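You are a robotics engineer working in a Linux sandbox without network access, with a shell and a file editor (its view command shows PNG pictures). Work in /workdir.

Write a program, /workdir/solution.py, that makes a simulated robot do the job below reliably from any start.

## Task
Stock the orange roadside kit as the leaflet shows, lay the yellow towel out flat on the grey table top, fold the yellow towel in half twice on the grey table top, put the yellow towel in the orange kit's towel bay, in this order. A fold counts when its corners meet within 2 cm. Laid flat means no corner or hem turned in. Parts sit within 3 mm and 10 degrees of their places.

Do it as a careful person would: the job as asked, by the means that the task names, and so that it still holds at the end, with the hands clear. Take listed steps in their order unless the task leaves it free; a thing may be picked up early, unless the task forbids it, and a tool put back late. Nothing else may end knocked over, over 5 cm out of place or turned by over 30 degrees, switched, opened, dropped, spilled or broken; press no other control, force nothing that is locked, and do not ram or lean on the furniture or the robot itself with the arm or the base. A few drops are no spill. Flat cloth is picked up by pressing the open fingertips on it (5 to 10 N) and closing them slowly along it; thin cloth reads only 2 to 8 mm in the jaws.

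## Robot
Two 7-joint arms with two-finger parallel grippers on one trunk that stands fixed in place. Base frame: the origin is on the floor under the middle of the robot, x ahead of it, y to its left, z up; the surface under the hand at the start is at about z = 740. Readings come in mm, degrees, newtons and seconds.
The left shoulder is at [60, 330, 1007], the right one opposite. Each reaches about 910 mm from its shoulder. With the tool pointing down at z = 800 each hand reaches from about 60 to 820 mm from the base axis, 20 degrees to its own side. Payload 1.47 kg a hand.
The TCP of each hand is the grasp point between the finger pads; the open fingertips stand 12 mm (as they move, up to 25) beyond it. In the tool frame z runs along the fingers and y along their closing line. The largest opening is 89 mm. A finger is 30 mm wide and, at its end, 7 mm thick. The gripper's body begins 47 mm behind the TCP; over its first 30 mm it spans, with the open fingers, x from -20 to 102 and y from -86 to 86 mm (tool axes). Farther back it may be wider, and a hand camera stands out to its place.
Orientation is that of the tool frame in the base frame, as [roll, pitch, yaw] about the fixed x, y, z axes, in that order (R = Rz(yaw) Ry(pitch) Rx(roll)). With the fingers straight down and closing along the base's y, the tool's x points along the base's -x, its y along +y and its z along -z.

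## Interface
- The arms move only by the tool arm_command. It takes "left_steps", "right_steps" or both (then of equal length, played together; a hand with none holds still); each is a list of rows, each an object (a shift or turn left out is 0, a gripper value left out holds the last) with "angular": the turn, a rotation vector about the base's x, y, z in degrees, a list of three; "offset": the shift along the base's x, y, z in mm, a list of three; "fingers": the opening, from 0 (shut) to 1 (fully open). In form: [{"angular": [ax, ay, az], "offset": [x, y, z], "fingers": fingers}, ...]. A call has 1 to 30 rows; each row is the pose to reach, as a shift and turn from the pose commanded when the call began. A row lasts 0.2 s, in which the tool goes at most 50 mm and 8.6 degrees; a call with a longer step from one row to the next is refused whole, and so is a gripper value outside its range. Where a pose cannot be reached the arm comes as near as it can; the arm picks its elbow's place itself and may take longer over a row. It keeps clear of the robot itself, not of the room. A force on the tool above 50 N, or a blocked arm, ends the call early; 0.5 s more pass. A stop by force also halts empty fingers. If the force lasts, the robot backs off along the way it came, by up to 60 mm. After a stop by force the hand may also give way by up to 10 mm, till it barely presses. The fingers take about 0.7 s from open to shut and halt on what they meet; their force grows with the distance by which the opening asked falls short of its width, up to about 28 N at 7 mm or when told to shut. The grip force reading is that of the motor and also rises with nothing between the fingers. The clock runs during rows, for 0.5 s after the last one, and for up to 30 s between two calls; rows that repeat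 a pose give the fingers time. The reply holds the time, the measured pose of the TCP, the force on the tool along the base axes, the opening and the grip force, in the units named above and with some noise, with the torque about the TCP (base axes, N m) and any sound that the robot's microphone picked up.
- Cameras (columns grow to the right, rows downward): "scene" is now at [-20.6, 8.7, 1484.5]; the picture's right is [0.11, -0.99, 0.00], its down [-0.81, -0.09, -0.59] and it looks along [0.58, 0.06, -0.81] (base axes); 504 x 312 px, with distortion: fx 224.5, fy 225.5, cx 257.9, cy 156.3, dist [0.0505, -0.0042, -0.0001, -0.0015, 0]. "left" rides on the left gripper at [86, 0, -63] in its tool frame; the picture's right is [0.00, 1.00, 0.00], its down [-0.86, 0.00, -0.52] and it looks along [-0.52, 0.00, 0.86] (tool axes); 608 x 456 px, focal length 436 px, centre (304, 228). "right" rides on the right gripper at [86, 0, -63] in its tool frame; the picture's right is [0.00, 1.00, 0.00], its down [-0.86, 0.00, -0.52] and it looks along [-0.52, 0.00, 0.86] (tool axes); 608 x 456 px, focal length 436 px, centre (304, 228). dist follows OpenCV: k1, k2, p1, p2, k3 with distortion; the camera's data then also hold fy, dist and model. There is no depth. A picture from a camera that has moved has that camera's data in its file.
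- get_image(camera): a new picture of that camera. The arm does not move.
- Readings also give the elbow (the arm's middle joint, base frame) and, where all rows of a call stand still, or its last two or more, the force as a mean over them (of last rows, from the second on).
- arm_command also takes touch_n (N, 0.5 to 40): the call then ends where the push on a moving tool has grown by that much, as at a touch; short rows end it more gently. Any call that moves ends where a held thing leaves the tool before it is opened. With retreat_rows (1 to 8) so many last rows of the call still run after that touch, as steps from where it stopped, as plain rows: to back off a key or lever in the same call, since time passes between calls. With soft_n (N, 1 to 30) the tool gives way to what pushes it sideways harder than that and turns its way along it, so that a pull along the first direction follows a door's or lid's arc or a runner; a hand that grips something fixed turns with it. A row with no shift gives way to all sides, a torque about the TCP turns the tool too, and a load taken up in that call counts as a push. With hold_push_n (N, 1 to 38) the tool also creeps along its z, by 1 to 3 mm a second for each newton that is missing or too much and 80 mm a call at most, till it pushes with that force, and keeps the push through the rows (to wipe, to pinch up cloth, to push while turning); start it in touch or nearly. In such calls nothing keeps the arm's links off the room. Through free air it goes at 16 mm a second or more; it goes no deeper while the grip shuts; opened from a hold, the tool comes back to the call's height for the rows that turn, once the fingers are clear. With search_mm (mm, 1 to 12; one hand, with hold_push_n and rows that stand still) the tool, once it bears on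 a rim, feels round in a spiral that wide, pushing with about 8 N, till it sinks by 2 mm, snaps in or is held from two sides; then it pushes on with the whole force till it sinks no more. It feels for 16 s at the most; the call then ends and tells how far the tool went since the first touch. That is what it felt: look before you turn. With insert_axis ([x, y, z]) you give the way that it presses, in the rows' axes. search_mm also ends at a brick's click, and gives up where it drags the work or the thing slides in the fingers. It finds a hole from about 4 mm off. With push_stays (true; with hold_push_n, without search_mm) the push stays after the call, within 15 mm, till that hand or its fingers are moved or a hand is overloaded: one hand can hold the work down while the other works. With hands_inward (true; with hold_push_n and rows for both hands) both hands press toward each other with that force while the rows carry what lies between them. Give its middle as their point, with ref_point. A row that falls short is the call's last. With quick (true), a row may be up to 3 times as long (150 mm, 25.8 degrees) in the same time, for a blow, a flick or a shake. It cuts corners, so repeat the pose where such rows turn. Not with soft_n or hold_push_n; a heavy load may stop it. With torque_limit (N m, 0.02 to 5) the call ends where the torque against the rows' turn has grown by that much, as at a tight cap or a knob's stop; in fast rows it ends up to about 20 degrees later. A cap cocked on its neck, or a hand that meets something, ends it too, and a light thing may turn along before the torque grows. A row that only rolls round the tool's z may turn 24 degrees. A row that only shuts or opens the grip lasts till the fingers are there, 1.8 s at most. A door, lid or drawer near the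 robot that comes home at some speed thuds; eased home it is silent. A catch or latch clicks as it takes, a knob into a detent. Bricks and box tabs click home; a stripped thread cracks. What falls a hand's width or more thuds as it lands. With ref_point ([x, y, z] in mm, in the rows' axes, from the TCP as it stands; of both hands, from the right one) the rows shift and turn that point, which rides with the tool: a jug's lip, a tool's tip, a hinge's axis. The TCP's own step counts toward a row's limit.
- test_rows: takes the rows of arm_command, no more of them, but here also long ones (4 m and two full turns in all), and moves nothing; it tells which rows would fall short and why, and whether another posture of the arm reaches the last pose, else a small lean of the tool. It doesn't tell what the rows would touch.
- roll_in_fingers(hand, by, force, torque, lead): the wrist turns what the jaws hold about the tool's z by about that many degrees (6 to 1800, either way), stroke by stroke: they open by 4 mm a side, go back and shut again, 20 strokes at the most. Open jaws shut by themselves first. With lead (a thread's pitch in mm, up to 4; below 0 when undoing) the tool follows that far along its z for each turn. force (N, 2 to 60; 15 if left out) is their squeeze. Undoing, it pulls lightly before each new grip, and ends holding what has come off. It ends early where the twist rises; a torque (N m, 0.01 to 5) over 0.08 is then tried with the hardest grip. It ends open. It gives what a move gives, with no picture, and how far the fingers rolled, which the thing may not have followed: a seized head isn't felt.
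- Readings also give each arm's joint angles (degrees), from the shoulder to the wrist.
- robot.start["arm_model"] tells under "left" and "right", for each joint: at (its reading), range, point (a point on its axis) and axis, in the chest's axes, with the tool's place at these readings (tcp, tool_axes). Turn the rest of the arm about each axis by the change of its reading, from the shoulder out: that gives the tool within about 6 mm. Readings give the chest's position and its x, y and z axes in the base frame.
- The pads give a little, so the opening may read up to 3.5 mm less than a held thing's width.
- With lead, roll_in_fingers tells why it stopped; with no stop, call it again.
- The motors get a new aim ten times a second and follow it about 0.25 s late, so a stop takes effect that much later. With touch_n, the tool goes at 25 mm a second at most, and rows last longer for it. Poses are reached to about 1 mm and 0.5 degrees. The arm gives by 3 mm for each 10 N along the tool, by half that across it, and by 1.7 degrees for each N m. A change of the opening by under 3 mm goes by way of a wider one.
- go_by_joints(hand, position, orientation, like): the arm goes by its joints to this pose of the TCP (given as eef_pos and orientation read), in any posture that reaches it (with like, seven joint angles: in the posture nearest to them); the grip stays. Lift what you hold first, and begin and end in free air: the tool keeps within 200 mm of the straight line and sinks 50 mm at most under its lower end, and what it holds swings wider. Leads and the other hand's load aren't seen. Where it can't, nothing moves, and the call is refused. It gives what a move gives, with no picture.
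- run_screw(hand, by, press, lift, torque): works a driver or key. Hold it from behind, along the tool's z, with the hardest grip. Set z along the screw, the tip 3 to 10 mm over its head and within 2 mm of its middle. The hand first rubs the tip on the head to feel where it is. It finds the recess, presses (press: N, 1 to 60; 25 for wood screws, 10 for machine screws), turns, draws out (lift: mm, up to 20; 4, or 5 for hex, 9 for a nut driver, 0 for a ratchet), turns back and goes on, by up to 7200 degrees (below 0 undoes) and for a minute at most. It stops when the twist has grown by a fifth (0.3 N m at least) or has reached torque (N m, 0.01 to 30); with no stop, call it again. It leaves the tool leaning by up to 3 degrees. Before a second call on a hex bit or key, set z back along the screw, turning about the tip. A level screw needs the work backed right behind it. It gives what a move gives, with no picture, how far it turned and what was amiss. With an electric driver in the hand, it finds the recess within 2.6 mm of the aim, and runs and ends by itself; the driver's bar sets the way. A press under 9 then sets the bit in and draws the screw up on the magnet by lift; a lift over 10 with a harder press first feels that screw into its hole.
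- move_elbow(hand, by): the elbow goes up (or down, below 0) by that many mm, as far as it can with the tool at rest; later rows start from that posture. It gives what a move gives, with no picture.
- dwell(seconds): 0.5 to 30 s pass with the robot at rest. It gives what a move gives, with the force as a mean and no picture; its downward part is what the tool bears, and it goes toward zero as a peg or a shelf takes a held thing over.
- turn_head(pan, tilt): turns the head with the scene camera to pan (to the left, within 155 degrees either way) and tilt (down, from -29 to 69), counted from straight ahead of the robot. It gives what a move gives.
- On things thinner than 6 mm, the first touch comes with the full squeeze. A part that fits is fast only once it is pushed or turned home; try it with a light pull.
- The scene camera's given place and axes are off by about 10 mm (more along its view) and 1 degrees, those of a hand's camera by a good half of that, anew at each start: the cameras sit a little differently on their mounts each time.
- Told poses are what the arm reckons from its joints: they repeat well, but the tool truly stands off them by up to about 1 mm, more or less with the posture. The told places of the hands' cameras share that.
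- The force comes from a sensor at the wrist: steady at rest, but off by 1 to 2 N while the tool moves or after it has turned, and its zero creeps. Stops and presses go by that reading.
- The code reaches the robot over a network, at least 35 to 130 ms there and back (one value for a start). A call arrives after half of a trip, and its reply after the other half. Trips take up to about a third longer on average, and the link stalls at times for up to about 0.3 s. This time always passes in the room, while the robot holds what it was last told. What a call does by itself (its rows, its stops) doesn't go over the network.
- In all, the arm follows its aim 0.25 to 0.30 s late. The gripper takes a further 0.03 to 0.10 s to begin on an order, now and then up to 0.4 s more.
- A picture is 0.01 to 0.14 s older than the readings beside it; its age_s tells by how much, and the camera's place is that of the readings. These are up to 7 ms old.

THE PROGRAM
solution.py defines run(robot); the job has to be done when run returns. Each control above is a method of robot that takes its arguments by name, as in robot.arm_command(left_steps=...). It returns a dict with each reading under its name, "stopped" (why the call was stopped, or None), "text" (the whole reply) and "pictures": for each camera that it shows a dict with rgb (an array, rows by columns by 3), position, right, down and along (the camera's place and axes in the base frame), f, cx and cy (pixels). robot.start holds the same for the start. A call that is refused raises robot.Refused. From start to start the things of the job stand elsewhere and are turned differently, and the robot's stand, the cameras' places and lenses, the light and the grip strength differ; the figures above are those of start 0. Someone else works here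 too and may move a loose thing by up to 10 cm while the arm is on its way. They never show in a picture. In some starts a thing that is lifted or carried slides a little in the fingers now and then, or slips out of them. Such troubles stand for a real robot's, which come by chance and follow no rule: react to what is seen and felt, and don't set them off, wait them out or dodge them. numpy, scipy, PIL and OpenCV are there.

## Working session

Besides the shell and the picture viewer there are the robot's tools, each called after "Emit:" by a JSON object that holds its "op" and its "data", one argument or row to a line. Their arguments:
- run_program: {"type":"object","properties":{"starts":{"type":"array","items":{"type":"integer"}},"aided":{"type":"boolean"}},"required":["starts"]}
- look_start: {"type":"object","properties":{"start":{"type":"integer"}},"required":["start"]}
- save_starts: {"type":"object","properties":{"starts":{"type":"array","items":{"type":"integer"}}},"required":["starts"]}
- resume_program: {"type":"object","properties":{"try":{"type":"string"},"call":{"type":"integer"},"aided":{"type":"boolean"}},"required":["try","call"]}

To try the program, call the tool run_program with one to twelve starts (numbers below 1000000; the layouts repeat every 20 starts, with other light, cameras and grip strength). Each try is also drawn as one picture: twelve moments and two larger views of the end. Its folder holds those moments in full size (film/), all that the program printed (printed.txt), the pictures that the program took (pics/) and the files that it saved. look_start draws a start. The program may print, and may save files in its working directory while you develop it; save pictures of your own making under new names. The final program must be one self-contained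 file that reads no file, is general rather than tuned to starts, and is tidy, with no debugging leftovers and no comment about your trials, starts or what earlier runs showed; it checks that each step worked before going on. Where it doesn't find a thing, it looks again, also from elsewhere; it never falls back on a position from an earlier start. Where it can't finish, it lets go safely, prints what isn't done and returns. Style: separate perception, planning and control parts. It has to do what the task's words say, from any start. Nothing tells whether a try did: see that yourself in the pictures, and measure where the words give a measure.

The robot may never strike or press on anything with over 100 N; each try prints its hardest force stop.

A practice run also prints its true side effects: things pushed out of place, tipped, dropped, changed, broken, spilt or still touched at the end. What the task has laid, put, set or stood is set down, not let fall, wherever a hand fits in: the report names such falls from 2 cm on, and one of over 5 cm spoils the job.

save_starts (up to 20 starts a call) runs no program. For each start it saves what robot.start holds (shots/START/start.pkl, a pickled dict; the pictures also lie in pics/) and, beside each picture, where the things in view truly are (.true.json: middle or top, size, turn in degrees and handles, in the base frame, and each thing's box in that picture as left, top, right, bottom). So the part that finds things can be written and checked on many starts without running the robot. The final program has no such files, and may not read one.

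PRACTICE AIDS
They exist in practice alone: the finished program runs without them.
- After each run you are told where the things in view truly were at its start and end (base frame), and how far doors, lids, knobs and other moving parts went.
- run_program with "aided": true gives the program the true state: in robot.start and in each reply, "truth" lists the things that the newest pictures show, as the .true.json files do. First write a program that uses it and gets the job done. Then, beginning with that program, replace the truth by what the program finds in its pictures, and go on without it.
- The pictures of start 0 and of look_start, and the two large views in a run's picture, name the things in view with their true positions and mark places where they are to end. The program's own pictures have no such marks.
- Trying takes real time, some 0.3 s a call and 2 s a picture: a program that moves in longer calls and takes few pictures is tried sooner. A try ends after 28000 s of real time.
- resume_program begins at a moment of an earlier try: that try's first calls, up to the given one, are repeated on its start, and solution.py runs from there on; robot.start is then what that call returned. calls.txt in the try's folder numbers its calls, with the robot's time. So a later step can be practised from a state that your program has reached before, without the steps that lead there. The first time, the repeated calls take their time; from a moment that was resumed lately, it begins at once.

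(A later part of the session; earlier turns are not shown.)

View /tmp/m.png

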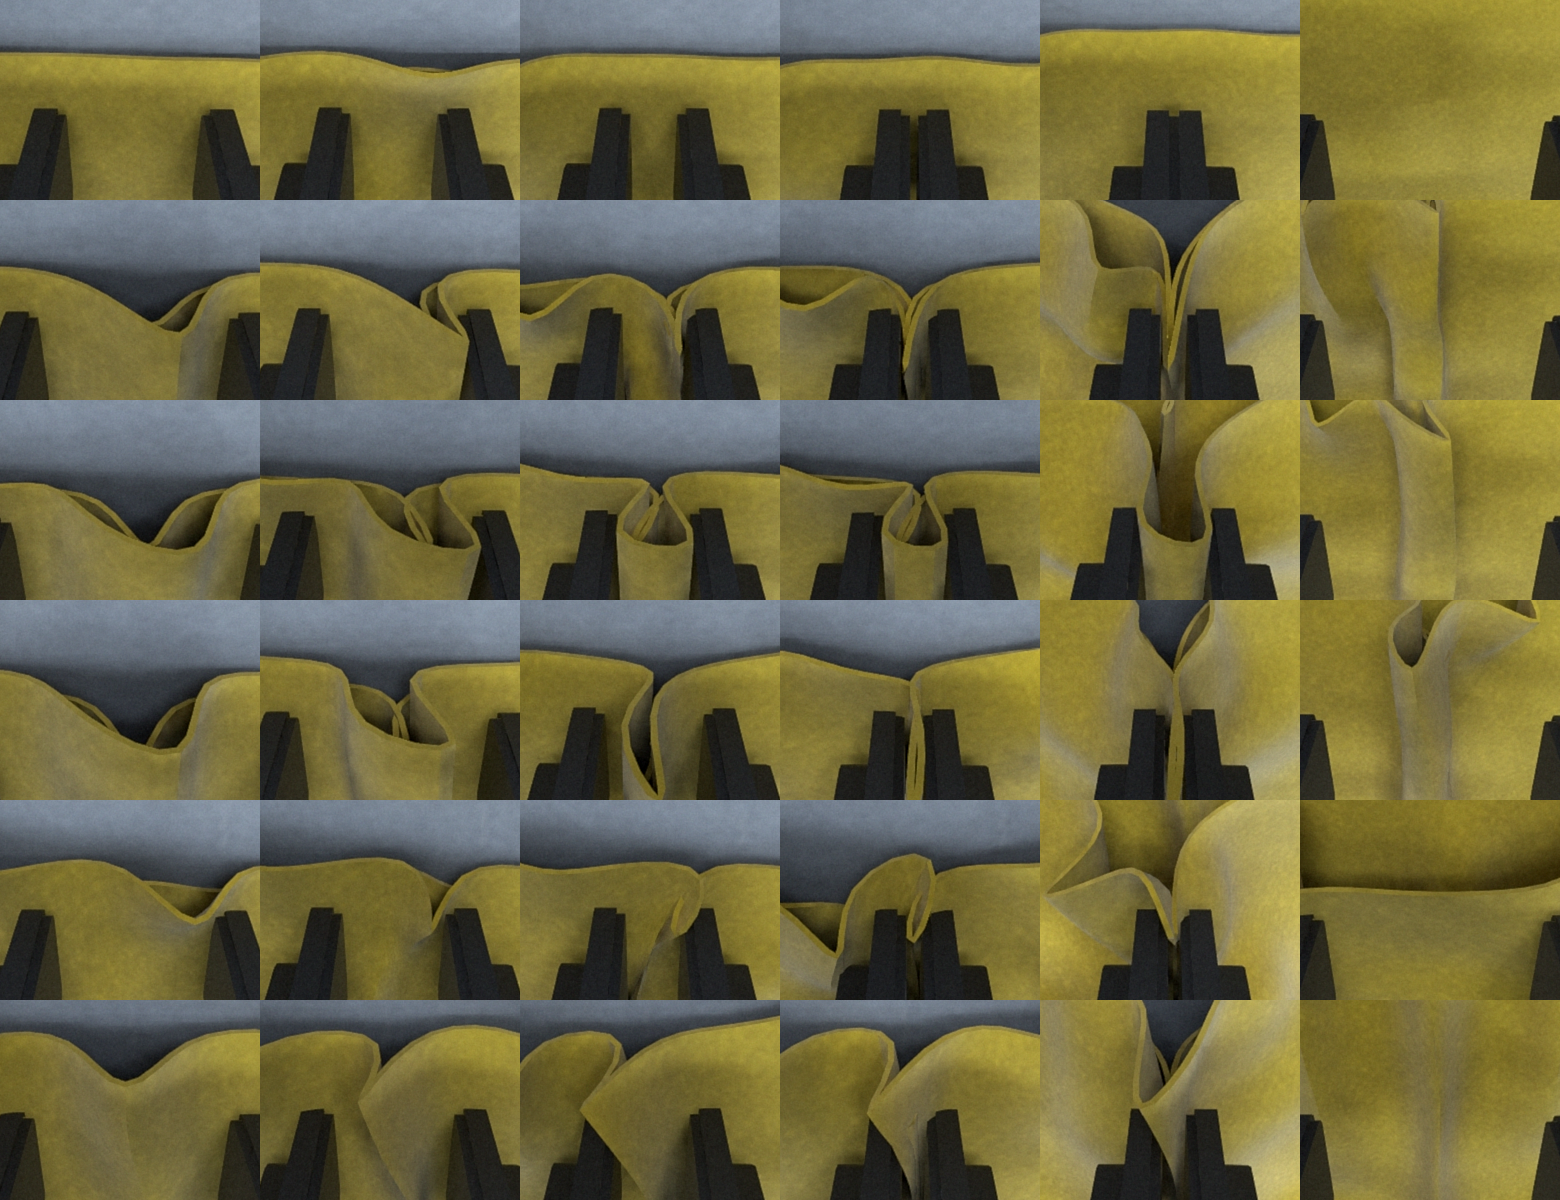

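```bash
cd /workdir && ls -la . src dev && cat src/a_head.py src/b_camera.py
```

```text
.:
total 72
drwxr-xr-x  8 agent agent  4096 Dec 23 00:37 .
drwxr-xr-x 22 root  root   4096 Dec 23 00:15 ..
drwxr-xr-x  2 agent agent  4096 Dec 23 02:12 dev
drwxr-xr-x  2 agent agent  4096 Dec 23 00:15 pics
drwxr-xr-x 39 agent agent  4096 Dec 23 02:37 runs
drwxr-xr-x 22 agent agent  4096 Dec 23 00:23 shots
-rw-r--r--  1 agent agent 32952 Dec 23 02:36 solution.py
drwxr-xr-x  2 agent agent  4096 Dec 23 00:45 src
drwxr-xr-x  3 agent agent  4096 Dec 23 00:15 start0

dev:
total 80
drwxr-xr-x 2 agent agent 4096 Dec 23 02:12 .
drwxr-xr-x 8 agent agent 4096 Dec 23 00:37 ..
-rw-r--r-- 1 agent agent 3682 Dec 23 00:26 base0.py
-rw-r--r-- 1 agent agent 1813 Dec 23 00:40 cal004.pkl
-rw-r--r-- 1 agent agent 1417 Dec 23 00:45 e1.py
-rw-r--r-- 1 agent agent 1448 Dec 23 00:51 e2.py
-rw-r--r-- 1 agent agent 1818 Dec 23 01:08 e3.py
-rw-r--r-- 1 agent agent 2349 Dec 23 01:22 e4.py
-rw-r--r-- 1 agent agent 1976 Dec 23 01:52 e5.py
-rw-r--r-- 1 agent agent 1957 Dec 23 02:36 e6.py
-rw-r--r-- 1 agent agent 1652 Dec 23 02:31 e7.py
-rw-r--r-- 1 agent agent 1299 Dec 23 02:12 e8.py
-rw-r--r-- 1 agent agent 5850 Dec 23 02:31 exp.py
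-rw-r--r-- 1 agent agent  145 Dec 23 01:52 lg.sh
-rw-r--r-- 1 agent agent  182 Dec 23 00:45 mkexp.sh
-rw-r--r-- 1 agent agent  910 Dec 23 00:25 mont.py
-rw-r--r-- 1 agent agent 1959 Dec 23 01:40 spy.py
-rw-r--r-- 1 agent agent  361 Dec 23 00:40 tmpconst.py
-rw-r--r-- 1 agent agent  307 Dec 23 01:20 truth.py

src:
total 40
drwxr-xr-x 2 agent agent 4096 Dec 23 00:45 .
drwxr-xr-x 8 agent agent 4096 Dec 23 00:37 ..
-rw-r--r-- 1 agent agent 2862 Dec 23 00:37 a_head.py
-rw-r--r-- 1 agent agent 8300 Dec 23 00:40 b_camera.py
-rw-r--r-- 1 agent agent 3242 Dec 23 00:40 d_towelsee.py
-rw-r--r-- 1 agent agent 3003 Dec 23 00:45 e_reach.py
-rw-r--r-- 1 agent agent 5779 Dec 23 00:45 g_rig.py
"""Stock the roadside kit, then spread, fold and stow the towel.

The file has four parts: geometry, perception (pictures to poses), planning
(poses to hand poses, no robot calls) and control (robot calls and the job).
Lengths are in mm, angles in degrees, forces in N, all in the base frame.
"""
import itertools
import math
from dataclasses import dataclass, field, replace

import cv2
import numpy as np
from scipy import ndimage, optimize
from scipy.spatial.transform import Rotation

TABLE_Z = 740.0
HANDS = ("left", "right")
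UP = np.array([0.0, 0.0, 1.0])


# =============================================================================
# Geometry
# =============================================================================

def norm(v):
    return float(np.linalg.norm(v))


def unit(v):
    v = np.asarray(v, float)
    return v / max(norm(v), 1e-9)


def wrap(angle, period=360.0):
    return (angle + period / 2) % period - period / 2


def heading(v):
    return math.degrees(math.atan2(v[1], v[0]))


def along(angle):
    return np.array([math.cos(math.radians(angle)), math.sin(math.radians(angle))])


def across(v):
    return np.array([-v[1], v[0]])


def at_height(xy, z):
    return np.array([xy[0], xy[1], z], float)


def angle_between(a, b):
    return math.degrees(math.acos(np.clip(unit(a) @ unit(b), -1, 1)))


def turn(rotvec):
    return Rotation.from_rotvec(np.array(rotvec, float), degrees=True).as_matrix()


def rotvec_of(matrix):
    return Rotation.from_matrix(matrix).as_rotvec(degrees=True)


def turn_onto(a, b):
    """The shortest rotation that takes direction a to direction b."""
    axis = np.cross(a, b)
    if norm(axis) < 1e-9:
        axis = np.cross(a, [1.0, 0.3, 0.1])
    return turn(unit(axis) * angle_between(a, b))


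def rectangle(centre, yaw, length, width):
    u = along(yaw)
    return np.array([centre + u * i * length / 2 + across(u) * j * width / 2
                     for i, j in ((-1, -1), (1, -1), (1, 1), (-1, 1))])


def outside_by(polygon, xy):
    """Distance from a polygon's outline, negative inside."""
    return -cv2.pointPolygonTest(np.float32(polygon), (float(xy[0]), float(xy[1])), True)


@dataclass(frozen=True)
class Pose:
    p: np.ndarray
    R: np.ndarray

    def shifted(self, offset):
        return Pose(self.p + offset, self.R)

    def raised(self, z):
        return Pose(at_height(self.p, z), self.R)

    def apply(self, points):
        return np.asarray(points, float) @ self.R.T + self.p

    def local(self, points):
        return (np.asarray(points, float) - self.p) @ self.R


def tool_axes(yaw, tilt=0.0):
    """Fingers down with the camera on the side `yaw`; `tilt` swings the fingers to that side."""
    return turn([0, 0, yaw]) @ turn([0, -tilt, 0]) @ np.diag([1.0, -1.0, -1.0])


def tool_yaw(R):
    return math.degrees(math.atan2(R[0, 1], -R[1, 1]))


# =============================================================================
# Perception: cameras
# =============================================================================

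class Lens:
    """The error of a camera's mount: a shift and a turn in its own axes."""

    def __init__(self, error=(0.0,) * 6):
        self.error = np.array(error, float)


class View:
    """A picture with the corrected pose of its camera."""

    def __init__(self, picture, lens, on_hand=True):
        self.rgb = np.ascontiguousarray(picture["rgb"], np.uint8)
        self.told = Pose(np.array(picture["position"], float), Rotation.from_matrix(
            np.column_stack([picture[k] for k in ("right", "down", "along")])).as_matrix())
        self.focal = np.array([picture["f"], picture.get("fy", picture["f"])], float)
        self.centre = np.array([picture["cx"], picture["cy"]], float)
        self.radial = np.array(picture.get("dist", (0.0, 0.0)), float)[:2]
        self.clear = self._not_fingers() if on_hand else np.ones(self.rgb.shape[:2], bool)
        self.correct(lens.error)
        self.light, self.red, self.yellow = self._colours()

    def correct(self, error):
        self.pose = Pose(self.told.apply(error[:3]), self.told.R @ turn(error[3:]))

    def _not_fingers(self):
        """Everything but the dark open fingers in the picture's lower corners."""
        rows, cols = self.rgb.shape[:2]
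        dark = cv2.GaussianBlur(self.rgb, (0, 0), 1.5).max(axis=2) < 75
        dark[:int(0.62 * rows)] = False
        dark[:, int(0.3 * cols):int(0.7 * cols)] = False
        labels, _ = ndimage.label(dark)
        fingers = np.isin(labels, np.setdiff1d(labels[-1], 0))
        return cv2.dilate(np.uint8(fingers), np.ones((11, 11), np.uint8)) == 0

    def _colours(self):
        """Log brightness, log(R/G) and log(G/B), the last two counted from the prevailing grey."""
        r, g, b = np.moveaxis(np.log(cv2.GaussianBlur(np.float32(self.rgb), (0, 0), 0.7) + 8), -1, 0)
        red, yellow = r - g, g - b
        grey = self.clear & (g > 4) & (np.abs(red + 0.05) < 0.35) & (np.abs(yellow + 0.08) < 0.22)
        if grey.any():
            red, yellow = red - np.median(red[grey]), yellow - np.median(yellow[grey])
        return (r + g + b) / 3, red, yellow

    def _bulge(self, xy):
        r2 = np.minimum((xy ** 2).sum(axis=-1, keepdims=True), 4.0)
        return 1 + self.radial[0] * r2 + self.radial[1] * r2 ** 2

    def project(self, points):
        local = self.pose.local(points)
        xy = local[..., :2] / np.maximum(local[..., 2:], 1.0)
        return xy * self._bulge(xy) * self.focal + self.centre

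    def rays(self, pixels):
        bent = (np.asarray(pixels, float) - self.centre) / self.focal
        xy = bent
        for _ in range(5 if self.radial.any() else 0):
            xy = bent / self._bulge(xy)
        rays = np.concatenate([xy, np.ones_like(xy[..., :1])], axis=-1) @ self.pose.R.T
        return rays / np.linalg.norm(rays, axis=-1, keepdims=True)

    def on_plane(self, pixels, z):
        rays = self.rays(pixels)
        return self.pose.p + rays * (z - self.pose.p[2]) / np.minimum(rays[..., 2:], -0.02)

    def shows(self, points, margin=4):
        u, v = np.rint(np.moveaxis(self.project(points), -1, 0)).astype(int)
        rows, cols = self.clear.shape
        inside = (u >= margin) & (u < cols - margin) & (v >= margin) & (v < rows - margin)
        return inside & self.clear[np.clip(v, 0, rows - 1), np.clip(u, 0, cols - 1)]

    def mm_per_pixel(self, point):
        return float(self.pose.local(point)[2] / self.focal[0])


class Plan:
    """A level grid onto which pictures are resampled; columns run along x, rows along y."""

    def __init__(self, centre, half, z, step=1.0):
        self.origin = np.array(centre[:2], float) - half
        self.step, self.z = step, z
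        ticks = np.arange(0, 2 * half, step)
        x, y = np.meshgrid(ticks + self.origin[0], ticks + self.origin[1])
        self.points = np.dstack([x, y, np.full_like(x, z)])

    def sample(self, view, image):
        return cv2.remap(image, np.float32(view.project(self.points)), None, cv2.INTER_LINEAR)

    def seen(self, view):
        return view.shows(self.points, 2)

    def to_world(self, cells):
        return np.asarray(cells, float) * self.step + self.origin

    def to_cells(self, xy):
        return (np.asarray(xy, float)[..., :2] - self.origin) / self.step

    def polygon(self, outline):
        mask = np.zeros(self.points.shape[:2], np.uint8)
        return cv2.fillPoly(mask, [np.int32(np.rint(self.to_cells(outline)))], 1) > 0


def peak_offset(before, peak, after):
    """Where a parabola through three samples has its top, from the middle one."""
    return 0.5 * (before - after) / np.minimum(before - 2 * peak + after, -1e-9)


def track_marks(views, centre, z, reach):
    """Pixels of marks on a level surface in each view: marks x views x 2, NaN where unseen."""
    plan, half = Plan(centre, 300, z, 0.8), 12
    images, usable = [], []
    for view in views:
        image = np.log(plan.sample(view, np.float32(view.rgb)) + 20)
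        images.append(cv2.GaussianBlur(image, (0, 0), 1.3) - cv2.GaussianBlur(image, (0, 0), 7))
        usable.append(cv2.erode(np.uint8(plan.seen(view)), np.ones((41, 41), np.uint8)))
    span = half + int(reach / plan.step)
    shared = np.zeros_like(usable[0])
    shared[span:-span, span:-span] = (sum(usable) >= 3)[span:-span, span:-span]
    tracks = []
    for source, source_usable in zip(images, usable):
        marks = cv2.goodFeaturesToTrack(source[..., 0].copy(), 60, 0.002, 14, mask=shared & source_usable, blockSize=9)
        for u, v in ([] if marks is None else np.int32(marks[:, 0]).tolist()):
            patch = source[v - half:v + half + 1, u - half:u + half + 1]
            track = np.full((len(views), 2), np.nan)
            for k, view in enumerate(views):
                score = cv2.matchTemplate(images[k][v - span:v + span + 1, u - span:u + span + 1], patch,
                                          cv2.TM_CCOEFF_NORMED)
                j, i = np.unravel_index(score.argmax(), score.shape)
                if usable[k][v, u] and score[j, i] > 0.8 and 0 < min(i, j) and max(i, j) < len(score) - 1:
                    cell = (u + i + half - span + peak_offset(*score[j, i - 1:i + 2]),
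                            v + j + half - span + peak_offset(*score[j - 1:j + 2, i]))
                    track[k] = view.project(at_height(plan.to_world(cell), z))
            if np.isfinite(track[:, 0]).sum() >= 3:
                tracks.append(track)
                cv2.circle(shared, (u, v), 10, 0, -1)
    return np.array(tracks).reshape(-1, len(views), 2)


def triangulate(views, tracks):
    """The points that the tracks show, and their pixel errors in each view."""
    seen = np.isfinite(tracks[..., 0])
    pixels = np.nan_to_num(tracks)
    normal, right_side = 0.0, 0.0
    for k, view in enumerate(views):
        rays = view.rays(pixels[:, k])
        off_ray = (np.eye(3) - rays[:, :, None] * rays[:, None, :]) * seen[:, k, None, None]
        normal, right_side = normal + off_ray, right_side + off_ray @ view.pose.p
    points = np.linalg.solve(normal + 1e-9 * np.eye(3), right_side[..., None])[..., 0]
    errors = np.stack([view.project(points) for view in views], axis=1) - pixels
    return points, errors * seen[..., None]


def calibrate(lens, views, centre, z):
    """Fit the mount error so that the views agree on a textured surface at height z."""
    def misfit(error):
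        for view in views:
            view.correct(error)
        points, errors = triangulate(views, tracks)
        return np.r_[errors.ravel(), 0.4 * (points[:, 2] - z), error[:3] / 20, error[3:] / 2]

    error = lens.error
    for reach, scales in ((28, (3.0, 1.0)), (8, (1.0, 0.5))):
        tracks = track_marks(views, centre, z, reach)
        if len(tracks) < 12:
            return False
        for scale in scales:
            error = optimize.least_squares(misfit, error, loss="cauchy", f_scale=scale).x
        misfit(error)
    points, errors = triangulate(views, tracks)
    agreeing = (np.abs(errors).max(axis=(1, 2)) < 1.5) & (np.abs(points[:, 2] - z) < 5)
    if agreeing.sum() < 12:
        return False
    lens.error = error
    return True
```

```bash
cd /workdir && cat src/d_towelsee.py src/e_reach.py src/g_rig.py dev/spy.py
```

```text
# =============================================================================
# Perception: the towel
# =============================================================================

CLOTH_Z = TABLE_Z + 2


@dataclass
class Corner:
    """A corner of an outline: its tip, the directions of its edges and how far they run straight."""
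    tip: np.ndarray
    edges: np.ndarray
    runs: np.ndarray
    bluntness: float

    @property
    def angle(self):
        return angle_between(*self.edges)

    @property
    def inward(self):
        return unit(self.edges.sum(axis=0))


def towel_mask(view):
    yellow = (view.yellow > 0.52) & (view.red > -0.05) & (view.red < 0.36) & view.clear
    yellow = cv2.morphologyEx(np.uint8(yellow), cv2.MORPH_CLOSE, np.ones((5, 5), np.uint8))
    return ndimage.binary_fill_holes(yellow)


def resample(outline, step=2.0):
    closed = np.vstack([outline, outline[:1]])
    run = np.r_[0, np.cumsum(np.linalg.norm(np.diff(closed, axis=0), axis=1))]
    ticks = np.arange(0, run[-1], step)
    return np.column_stack([np.interp(ticks, run, closed[:, k]) for k in (0, 1)])


def towel_outline(view, z=CLOTH_Z):
    contours, _ = cv2.findContours(np.uint8(towel_mask(view)), cv2.RETR_EXTERNAL, cv2.CHAIN_APPROX_NONE)
    if not contours:
        return None
    pixels = ndimage.gaussian_filter1d(np.float64(max(contours, key=cv2.contourArea)[:, 0]), 1.0, axis=0, mode="wrap")
    return resample(view.on_plane(pixels, z)[:, :2])


def fit_line(points):
    """A point on the line through the points, and its direction from first to last."""
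    middle = points.mean(axis=0)
    direction = np.linalg.svd(points - middle, full_matrices=False)[2][0]
    return middle, direction * np.sign(direction @ (points[-1] - points[0]) + 1e-9)


def crossing(line, other):
    (p, u), (q, v) = line, other
    return p + u * ((q - p) @ across(v)) / (u @ across(v) + 1e-9)


def outline_corners(outline):
    """The convex corners of an outline that is sampled every 2 mm."""
    count = len(outline)
    back, ahead = np.roll(outline, 9, axis=0) - outline, np.roll(outline, -9, axis=0) - outline
    sharpness = (back * ahead).sum(axis=1) / (np.linalg.norm(back, axis=1) * np.linalg.norm(ahead, axis=1) + 1e-9)
    corners = []
    for i in np.flatnonzero((sharpness == ndimage.maximum_filter1d(sharpness, 15, mode="wrap")) & (sharpness > -0.75)):
        if outside_by(outline, outline[i] + (back[i] + ahead[i]) / 2) > 0:
            continue
        sides = [outline[(i + way * np.arange(3, min(170, count // 2))) % count] for way in (-1, 1)]
        lines = [fit_line(side[:12]) for side in sides]
        runs = []
        for side in sides:
            length = 6
            while length < len(side):
                chord = across(unit(side[length] - side[0]))
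                if np.abs((side[:length] - side[0]) @ chord).max() > 1.2 + 0.05 * length:
                    break
                length += 1
            runs.append(2.0 * (length + 2))
        tip = crossing(*lines)
        bluntness = norm(tip - outline[i])
        corners.append(Corner(tip if bluntness < 4 else outline[i], np.array([line[1] for line in lines]),
                              np.array(runs), bluntness))
    return corners


# =============================================================================
# Planning: reach
# =============================================================================

FULL_OPENING = 89.0
SIDE = {"left": 1.0, "right": -1.0}
OTHER = {"left": "right", "right": "left"}
SHOULDER = {hand: np.array([60.0, 330.0 * side, 1007.0]) for hand, side in SIDE.items()}
UPPER_ARM, FOREARM, FOREARM_DROOP = 297.7, 351.2, 12.75
WRIST_BEHIND, WRIST_ASIDE = 247.0, 76.0
CAMERA_PLACE = np.array([86.0, 0.0, -63.0])
CAMERA_SIGHT = unit([-0.517, 0.0, 0.856])


def azimuth(hand, p):
    return heading(np.asarray(p)[:2] - SHOULDER[hand][:2])


@dataclass
class Posture:
    """An elbow-up arm: how much farther it could stretch, and how far its wrist is bent."""
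    elbow: np.ndarray
    wrist: np.ndarray
    slack: float
    bend: float

    @property
    def span(self):
        return UPPER_ARM + FOREARM - self.slack


def posture(hand, pose):
    shoulder, pointing = SHOULDER[hand], pose.R[:, 2]
    flange = pose.p - WRIST_BEHIND * pointing
    outward = at_height(along(azimuth(hand, flange)), 0)
    aside = natural = unit(np.cross(pointing, np.cross(UP, outward)))
    for _ in range(4):
        wrist = flange - WRIST_ASIDE * aside
        span = norm(wrist - shoulder)
        cosine = (span ** 2 + FOREARM ** 2 - UPPER_ARM ** 2) / (2 * span * FOREARM)
        slope = math.degrees(math.asin((wrist - shoulder)[2] / span) - math.acos(np.clip(cosine, -1, 1)))
        outward = at_height(along(azimuth(hand, wrist)), 0)
        forearm = along(slope - FOREARM_DROOP) @ [outward, UP]
        sideways = forearm - pointing * (forearm @ pointing)
        way = 1.0 if sideways @ natural > -0.3 * norm(sideways) else -1.0
        aside = unit(way * sideways + 0.1 * natural)
    elbow = wrist - FOREARM * (along(slope) @ [outward, UP])
    return Posture(elbow, wrist, UPPER_ARM + FOREARM - span, way * angle_between(forearm, pointing))


def easy_joints(hand, pose):
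    """Rough joint angles of the elbow-up posture for a pose."""
    arm = posture(hand, pose)
    swing = azimuth(hand, arm.wrist)
    upper = arm.elbow - SHOULDER[hand]
    lean = math.degrees(math.atan2(upper[:2] @ along(swing), upper[2]))
    return [-SIDE[hand] * swing, lean - 10, 0.0, angle_between(upper, arm.wrist - arm.elbow) + 23, 0.0,
            arm.bend, SIDE[hand] * wrap(tool_yaw(pose.R) - swing)]


def leaned(hand, pose, slack=25.0):
    """The pose with the fingers swung outward just as far as the arm's length asks."""
    axis = np.cross(at_height(along(azimuth(hand, pose.p)), 0), UP)
    for lean in range(0, 65, 4):
        trial = Pose(pose.p, turn(axis * lean) @ pose.R)
        if posture(hand, trial).slack > slack:
            break
    return trial


def viewing(point, yaw, tilt, distance):
    """The tool pose whose camera has the point in the middle of its picture."""
    axes = tool_axes(yaw, tilt)
    return Pose(np.asarray(point, float) - axes @ (CAMERA_SIGHT * distance + CAMERA_PLACE), axes)


# =============================================================================
# Control: the robot
# =============================================================================

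class Trouble(Exception):
    """A step did not work; the message says which."""


class Rig:
    """The robot's controls in terms of poses, with the last readings."""

    def __init__(self, robot):
        self.robot = robot
        self.reading = robot.start
        self.aim = {hand: self.pose(hand) for hand in HANDS}
        self.lens = {camera: Lens() for camera in HANDS + ("scene",)}
        self.roll_sign = {}
        for hand in HANDS:
            model = robot.start["arm_model"][hand]
            self.roll_sign[hand] = -np.sign(np.dot(model["axis"][6], self.aim[hand].R[:, 2]))

    def pose(self, hand):
        axes = Rotation.from_euler("xyz", self.reading[hand + "_orientation"], degrees=True)
        return Pose(np.array(self.reading[hand + "_eef_pos"], float), axes.as_matrix())

    def width(self, hand):
        return self.reading[hand + "_width"]

    def force(self, hand):
        return np.array(self.reading[hand + "_contact_force"], float)

    def joints(self, hand):
        return np.array(self.reading[hand + "_joint angles"], float)

    def picture(self, camera):
        reply = self.robot.get_image(camera=camera)
        return View(reply["pictures"][camera], self.lens[camera], camera in HANDS)

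    def rows(self, hand, path):
        aim = self.aim[hand]
        return [{"offset": (pose.p - aim.p).tolist(), "angular": rotvec_of(pose.R @ aim.R.T).tolist()}
                for pose in path]

    def play(self, paths, openings=None, **options):
        """Run pose lists of equal length, with one opening (mm) a row; gives the reason of a stop."""
        for first in range(0, len(next(iter(paths.values()))), 30):
            chunks = {hand: path[first:first + 30] for hand, path in paths.items()}
            steps = {hand + "_steps": self.rows(hand, chunk) for hand, chunk in chunks.items()}
            for rows in steps.values():
                for row, opening in zip(rows, [] if openings is None else openings[first:]):
                    row["fingers"] = float(np.clip(opening / FULL_OPENING, 0, 1))
            self.reading = self.robot.arm_command(**steps, **options)
            stopped = self.reading["stopped"] or next((key for key in self.reading if "out of reach" in key), None)
            for hand, chunk in chunks.items():
                as_asked = not stopped and "hold_push_n" not in options and self.is_at(hand, chunk[-1])
                self.aim[hand] = chunk[-1] if as_asked else self.pose(hand)
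            if stopped:
                return stopped
        return None

    def is_at(self, hand, pose, within=6.0):
        now = self.pose(hand)
        return norm(now.p - pose.p) < within and norm(rotvec_of(now.R @ pose.R.T)) < within / 2

    def _yaw_change(self, hand, start, goal, roll):
        """The way round that keeps the last joint near its middle, and that joint's angle after it."""
        swing = wrap(azimuth(hand, goal.p) - azimuth(hand, start.p))
        change = wrap(tool_yaw(goal.R) - tool_yaw(start.R))
        if abs(roll + change - swing) > 195:
            change -= 360 * np.sign(roll + change - swing)
        return change, roll + change - swing

    def glide(self, goals, speed=45.0, spin=8.0, opening=None, rest=0, **options):
        """Move on straight legs through each hand's pose or poses, at mm and degrees a row."""
        legs = {hand: goal if isinstance(goal, list) else [goal] for hand, goal in goals.items()}
        paths = {hand: [] for hand in goals}
        rolls = {hand: self.roll_sign[hand] * self.joints(hand)[6] for hand in goals}
        for ends in zip(*legs.values()):
            moves, count = {}, 1
            for hand, end in zip(legs, ends):
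                start = paths[hand][-1] if paths[hand] else self.aim[hand]
                yaw, rolls[hand] = self._yaw_change(hand, start, end, rolls[hand])
                lean = rotvec_of(turn([0, 0, -yaw]) @ end.R @ start.R.T)
                moves[hand] = start, end.p - start.p, yaw, lean
                count = max(count, math.ceil(max(norm(end.p - start.p) / speed, norm(lean + UP * yaw) / spin)))
            for hand, (start, shift, yaw, lean) in moves.items():
                paths[hand] += [Pose(start.p + shift * t, turn(UP * yaw * t) @ turn(lean * t) @ start.R)
                                for t in np.arange(1, count + 1) / count]
        paths = {hand: path + path[-1:] * rest for hand, path in paths.items()}
        if speed > 49 or spin > 8.4:
            options["quick"] = True
        count = len(next(iter(paths.values())))
        return self.play(paths, None if opening is None else [opening] * count, **options)

    def shift(self, hand, offset, **options):
        return self.glide({hand: self.aim[hand].shifted(offset)}, **options)

    def fingers(self, hands, openings, **options):
        return self.play({hand: [self.aim[hand]] * len(openings) for hand in hands}, list(openings), **options)

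    def rest(self, seconds=0.5):
        self.reading = self.robot.dwell(seconds=seconds)

    def repose(self, hand, pose):
        """Go by the joints to a pose, with the elbow up and the wrist mid-range; tells if that was possible."""
        angles = Rotation.from_matrix(pose.R).as_euler("xyz", degrees=True)
        try:
            self.reading = self.robot.go_by_joints(hand=hand, position=pose.p.tolist(),
                                                   orientation=angles.tolist(), like=easy_joints(hand, pose))
        except self.robot.Refused:
            return False
        self.aim[hand] = pose if self.is_at(hand, pose) else self.pose(hand)
        return True


import time as _time, pickle as _pickle, builtins as _bi
np.set_printoptions(precision=1,suppress=True,linewidth=200)
_LOG=open('log.txt','w')
def print(*a): _bi.print(*a,file=_LOG,flush=True)
class Spy:
    "logs every robot call to log.txt; hides truth from the program"
    def __init__(s,robot):
        s.r=robot; s.start=dict(robot.start); s.Refused=robot.Refused; s.n=0; s.t0=_time.time(); s.truth=robot.start.get('truth'); s.last=s.start
        if 'left_eef_pos' not in s.start: s.start=dict(s.dwell(seconds=0.5))
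        if 'arm_model' not in s.start:
            s.start['arm_model']={h:{'axis':[(Rotation.from_euler('xyz',s.start[h+'_orientation'],degrees=True).as_matrix()[:,2]*g).tolist()]*7} for h,g in(('left',-1),('right',1))}
    def thing(s,name): return next((t for t in s.truth or [] if t['name'].endswith(name)),None)
    def __getattr__(s,name):
        def call(**k):
            s.n+=1
            try: r=getattr(s.r,name)(**k)
            except s.Refused as e: print('  #',s.n,name,'REFUSED',e); raise
            s.truth=r.get('truth',s.truth)
            hs=[h for h in HANDS if h+'_steps' in k or k.get('hand')==h or name=='dwell']
            if 'time_s' in r:
                s.last=r
                ex={a:v for a,v in r.items() if not a.startswith(('left_','right_','left j','right j','chest','head','truth','pict','text','time','stopped'))}
                print('  #',s.n,name[:3],r['time_s'],int(_time.time()-s.t0),*[f"{h[0]} p{r[h+'_eef_pos']} F{r[h+'_contact_force']} w{r[h+'_width']} M{r[h+'_moment']} o{r[h+'_orientation']} j{[int(x) for x in r[h+'_joint angles']]}".replace(', ',',') for h in hs],*[f'{a}={v}' for a,v in k.items() if a in('touch_n','hold_push_n','search_mm','soft_n')],(r['stopped'] or '')[:110],ex or '')
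            else: print('  #',s.n,name,k.get('camera',r['text'][:150]))
            return r
        return call
def save(name,img): cv2.imwrite(name+'.png',np.ascontiguousarray(img[...,::-1]))
```

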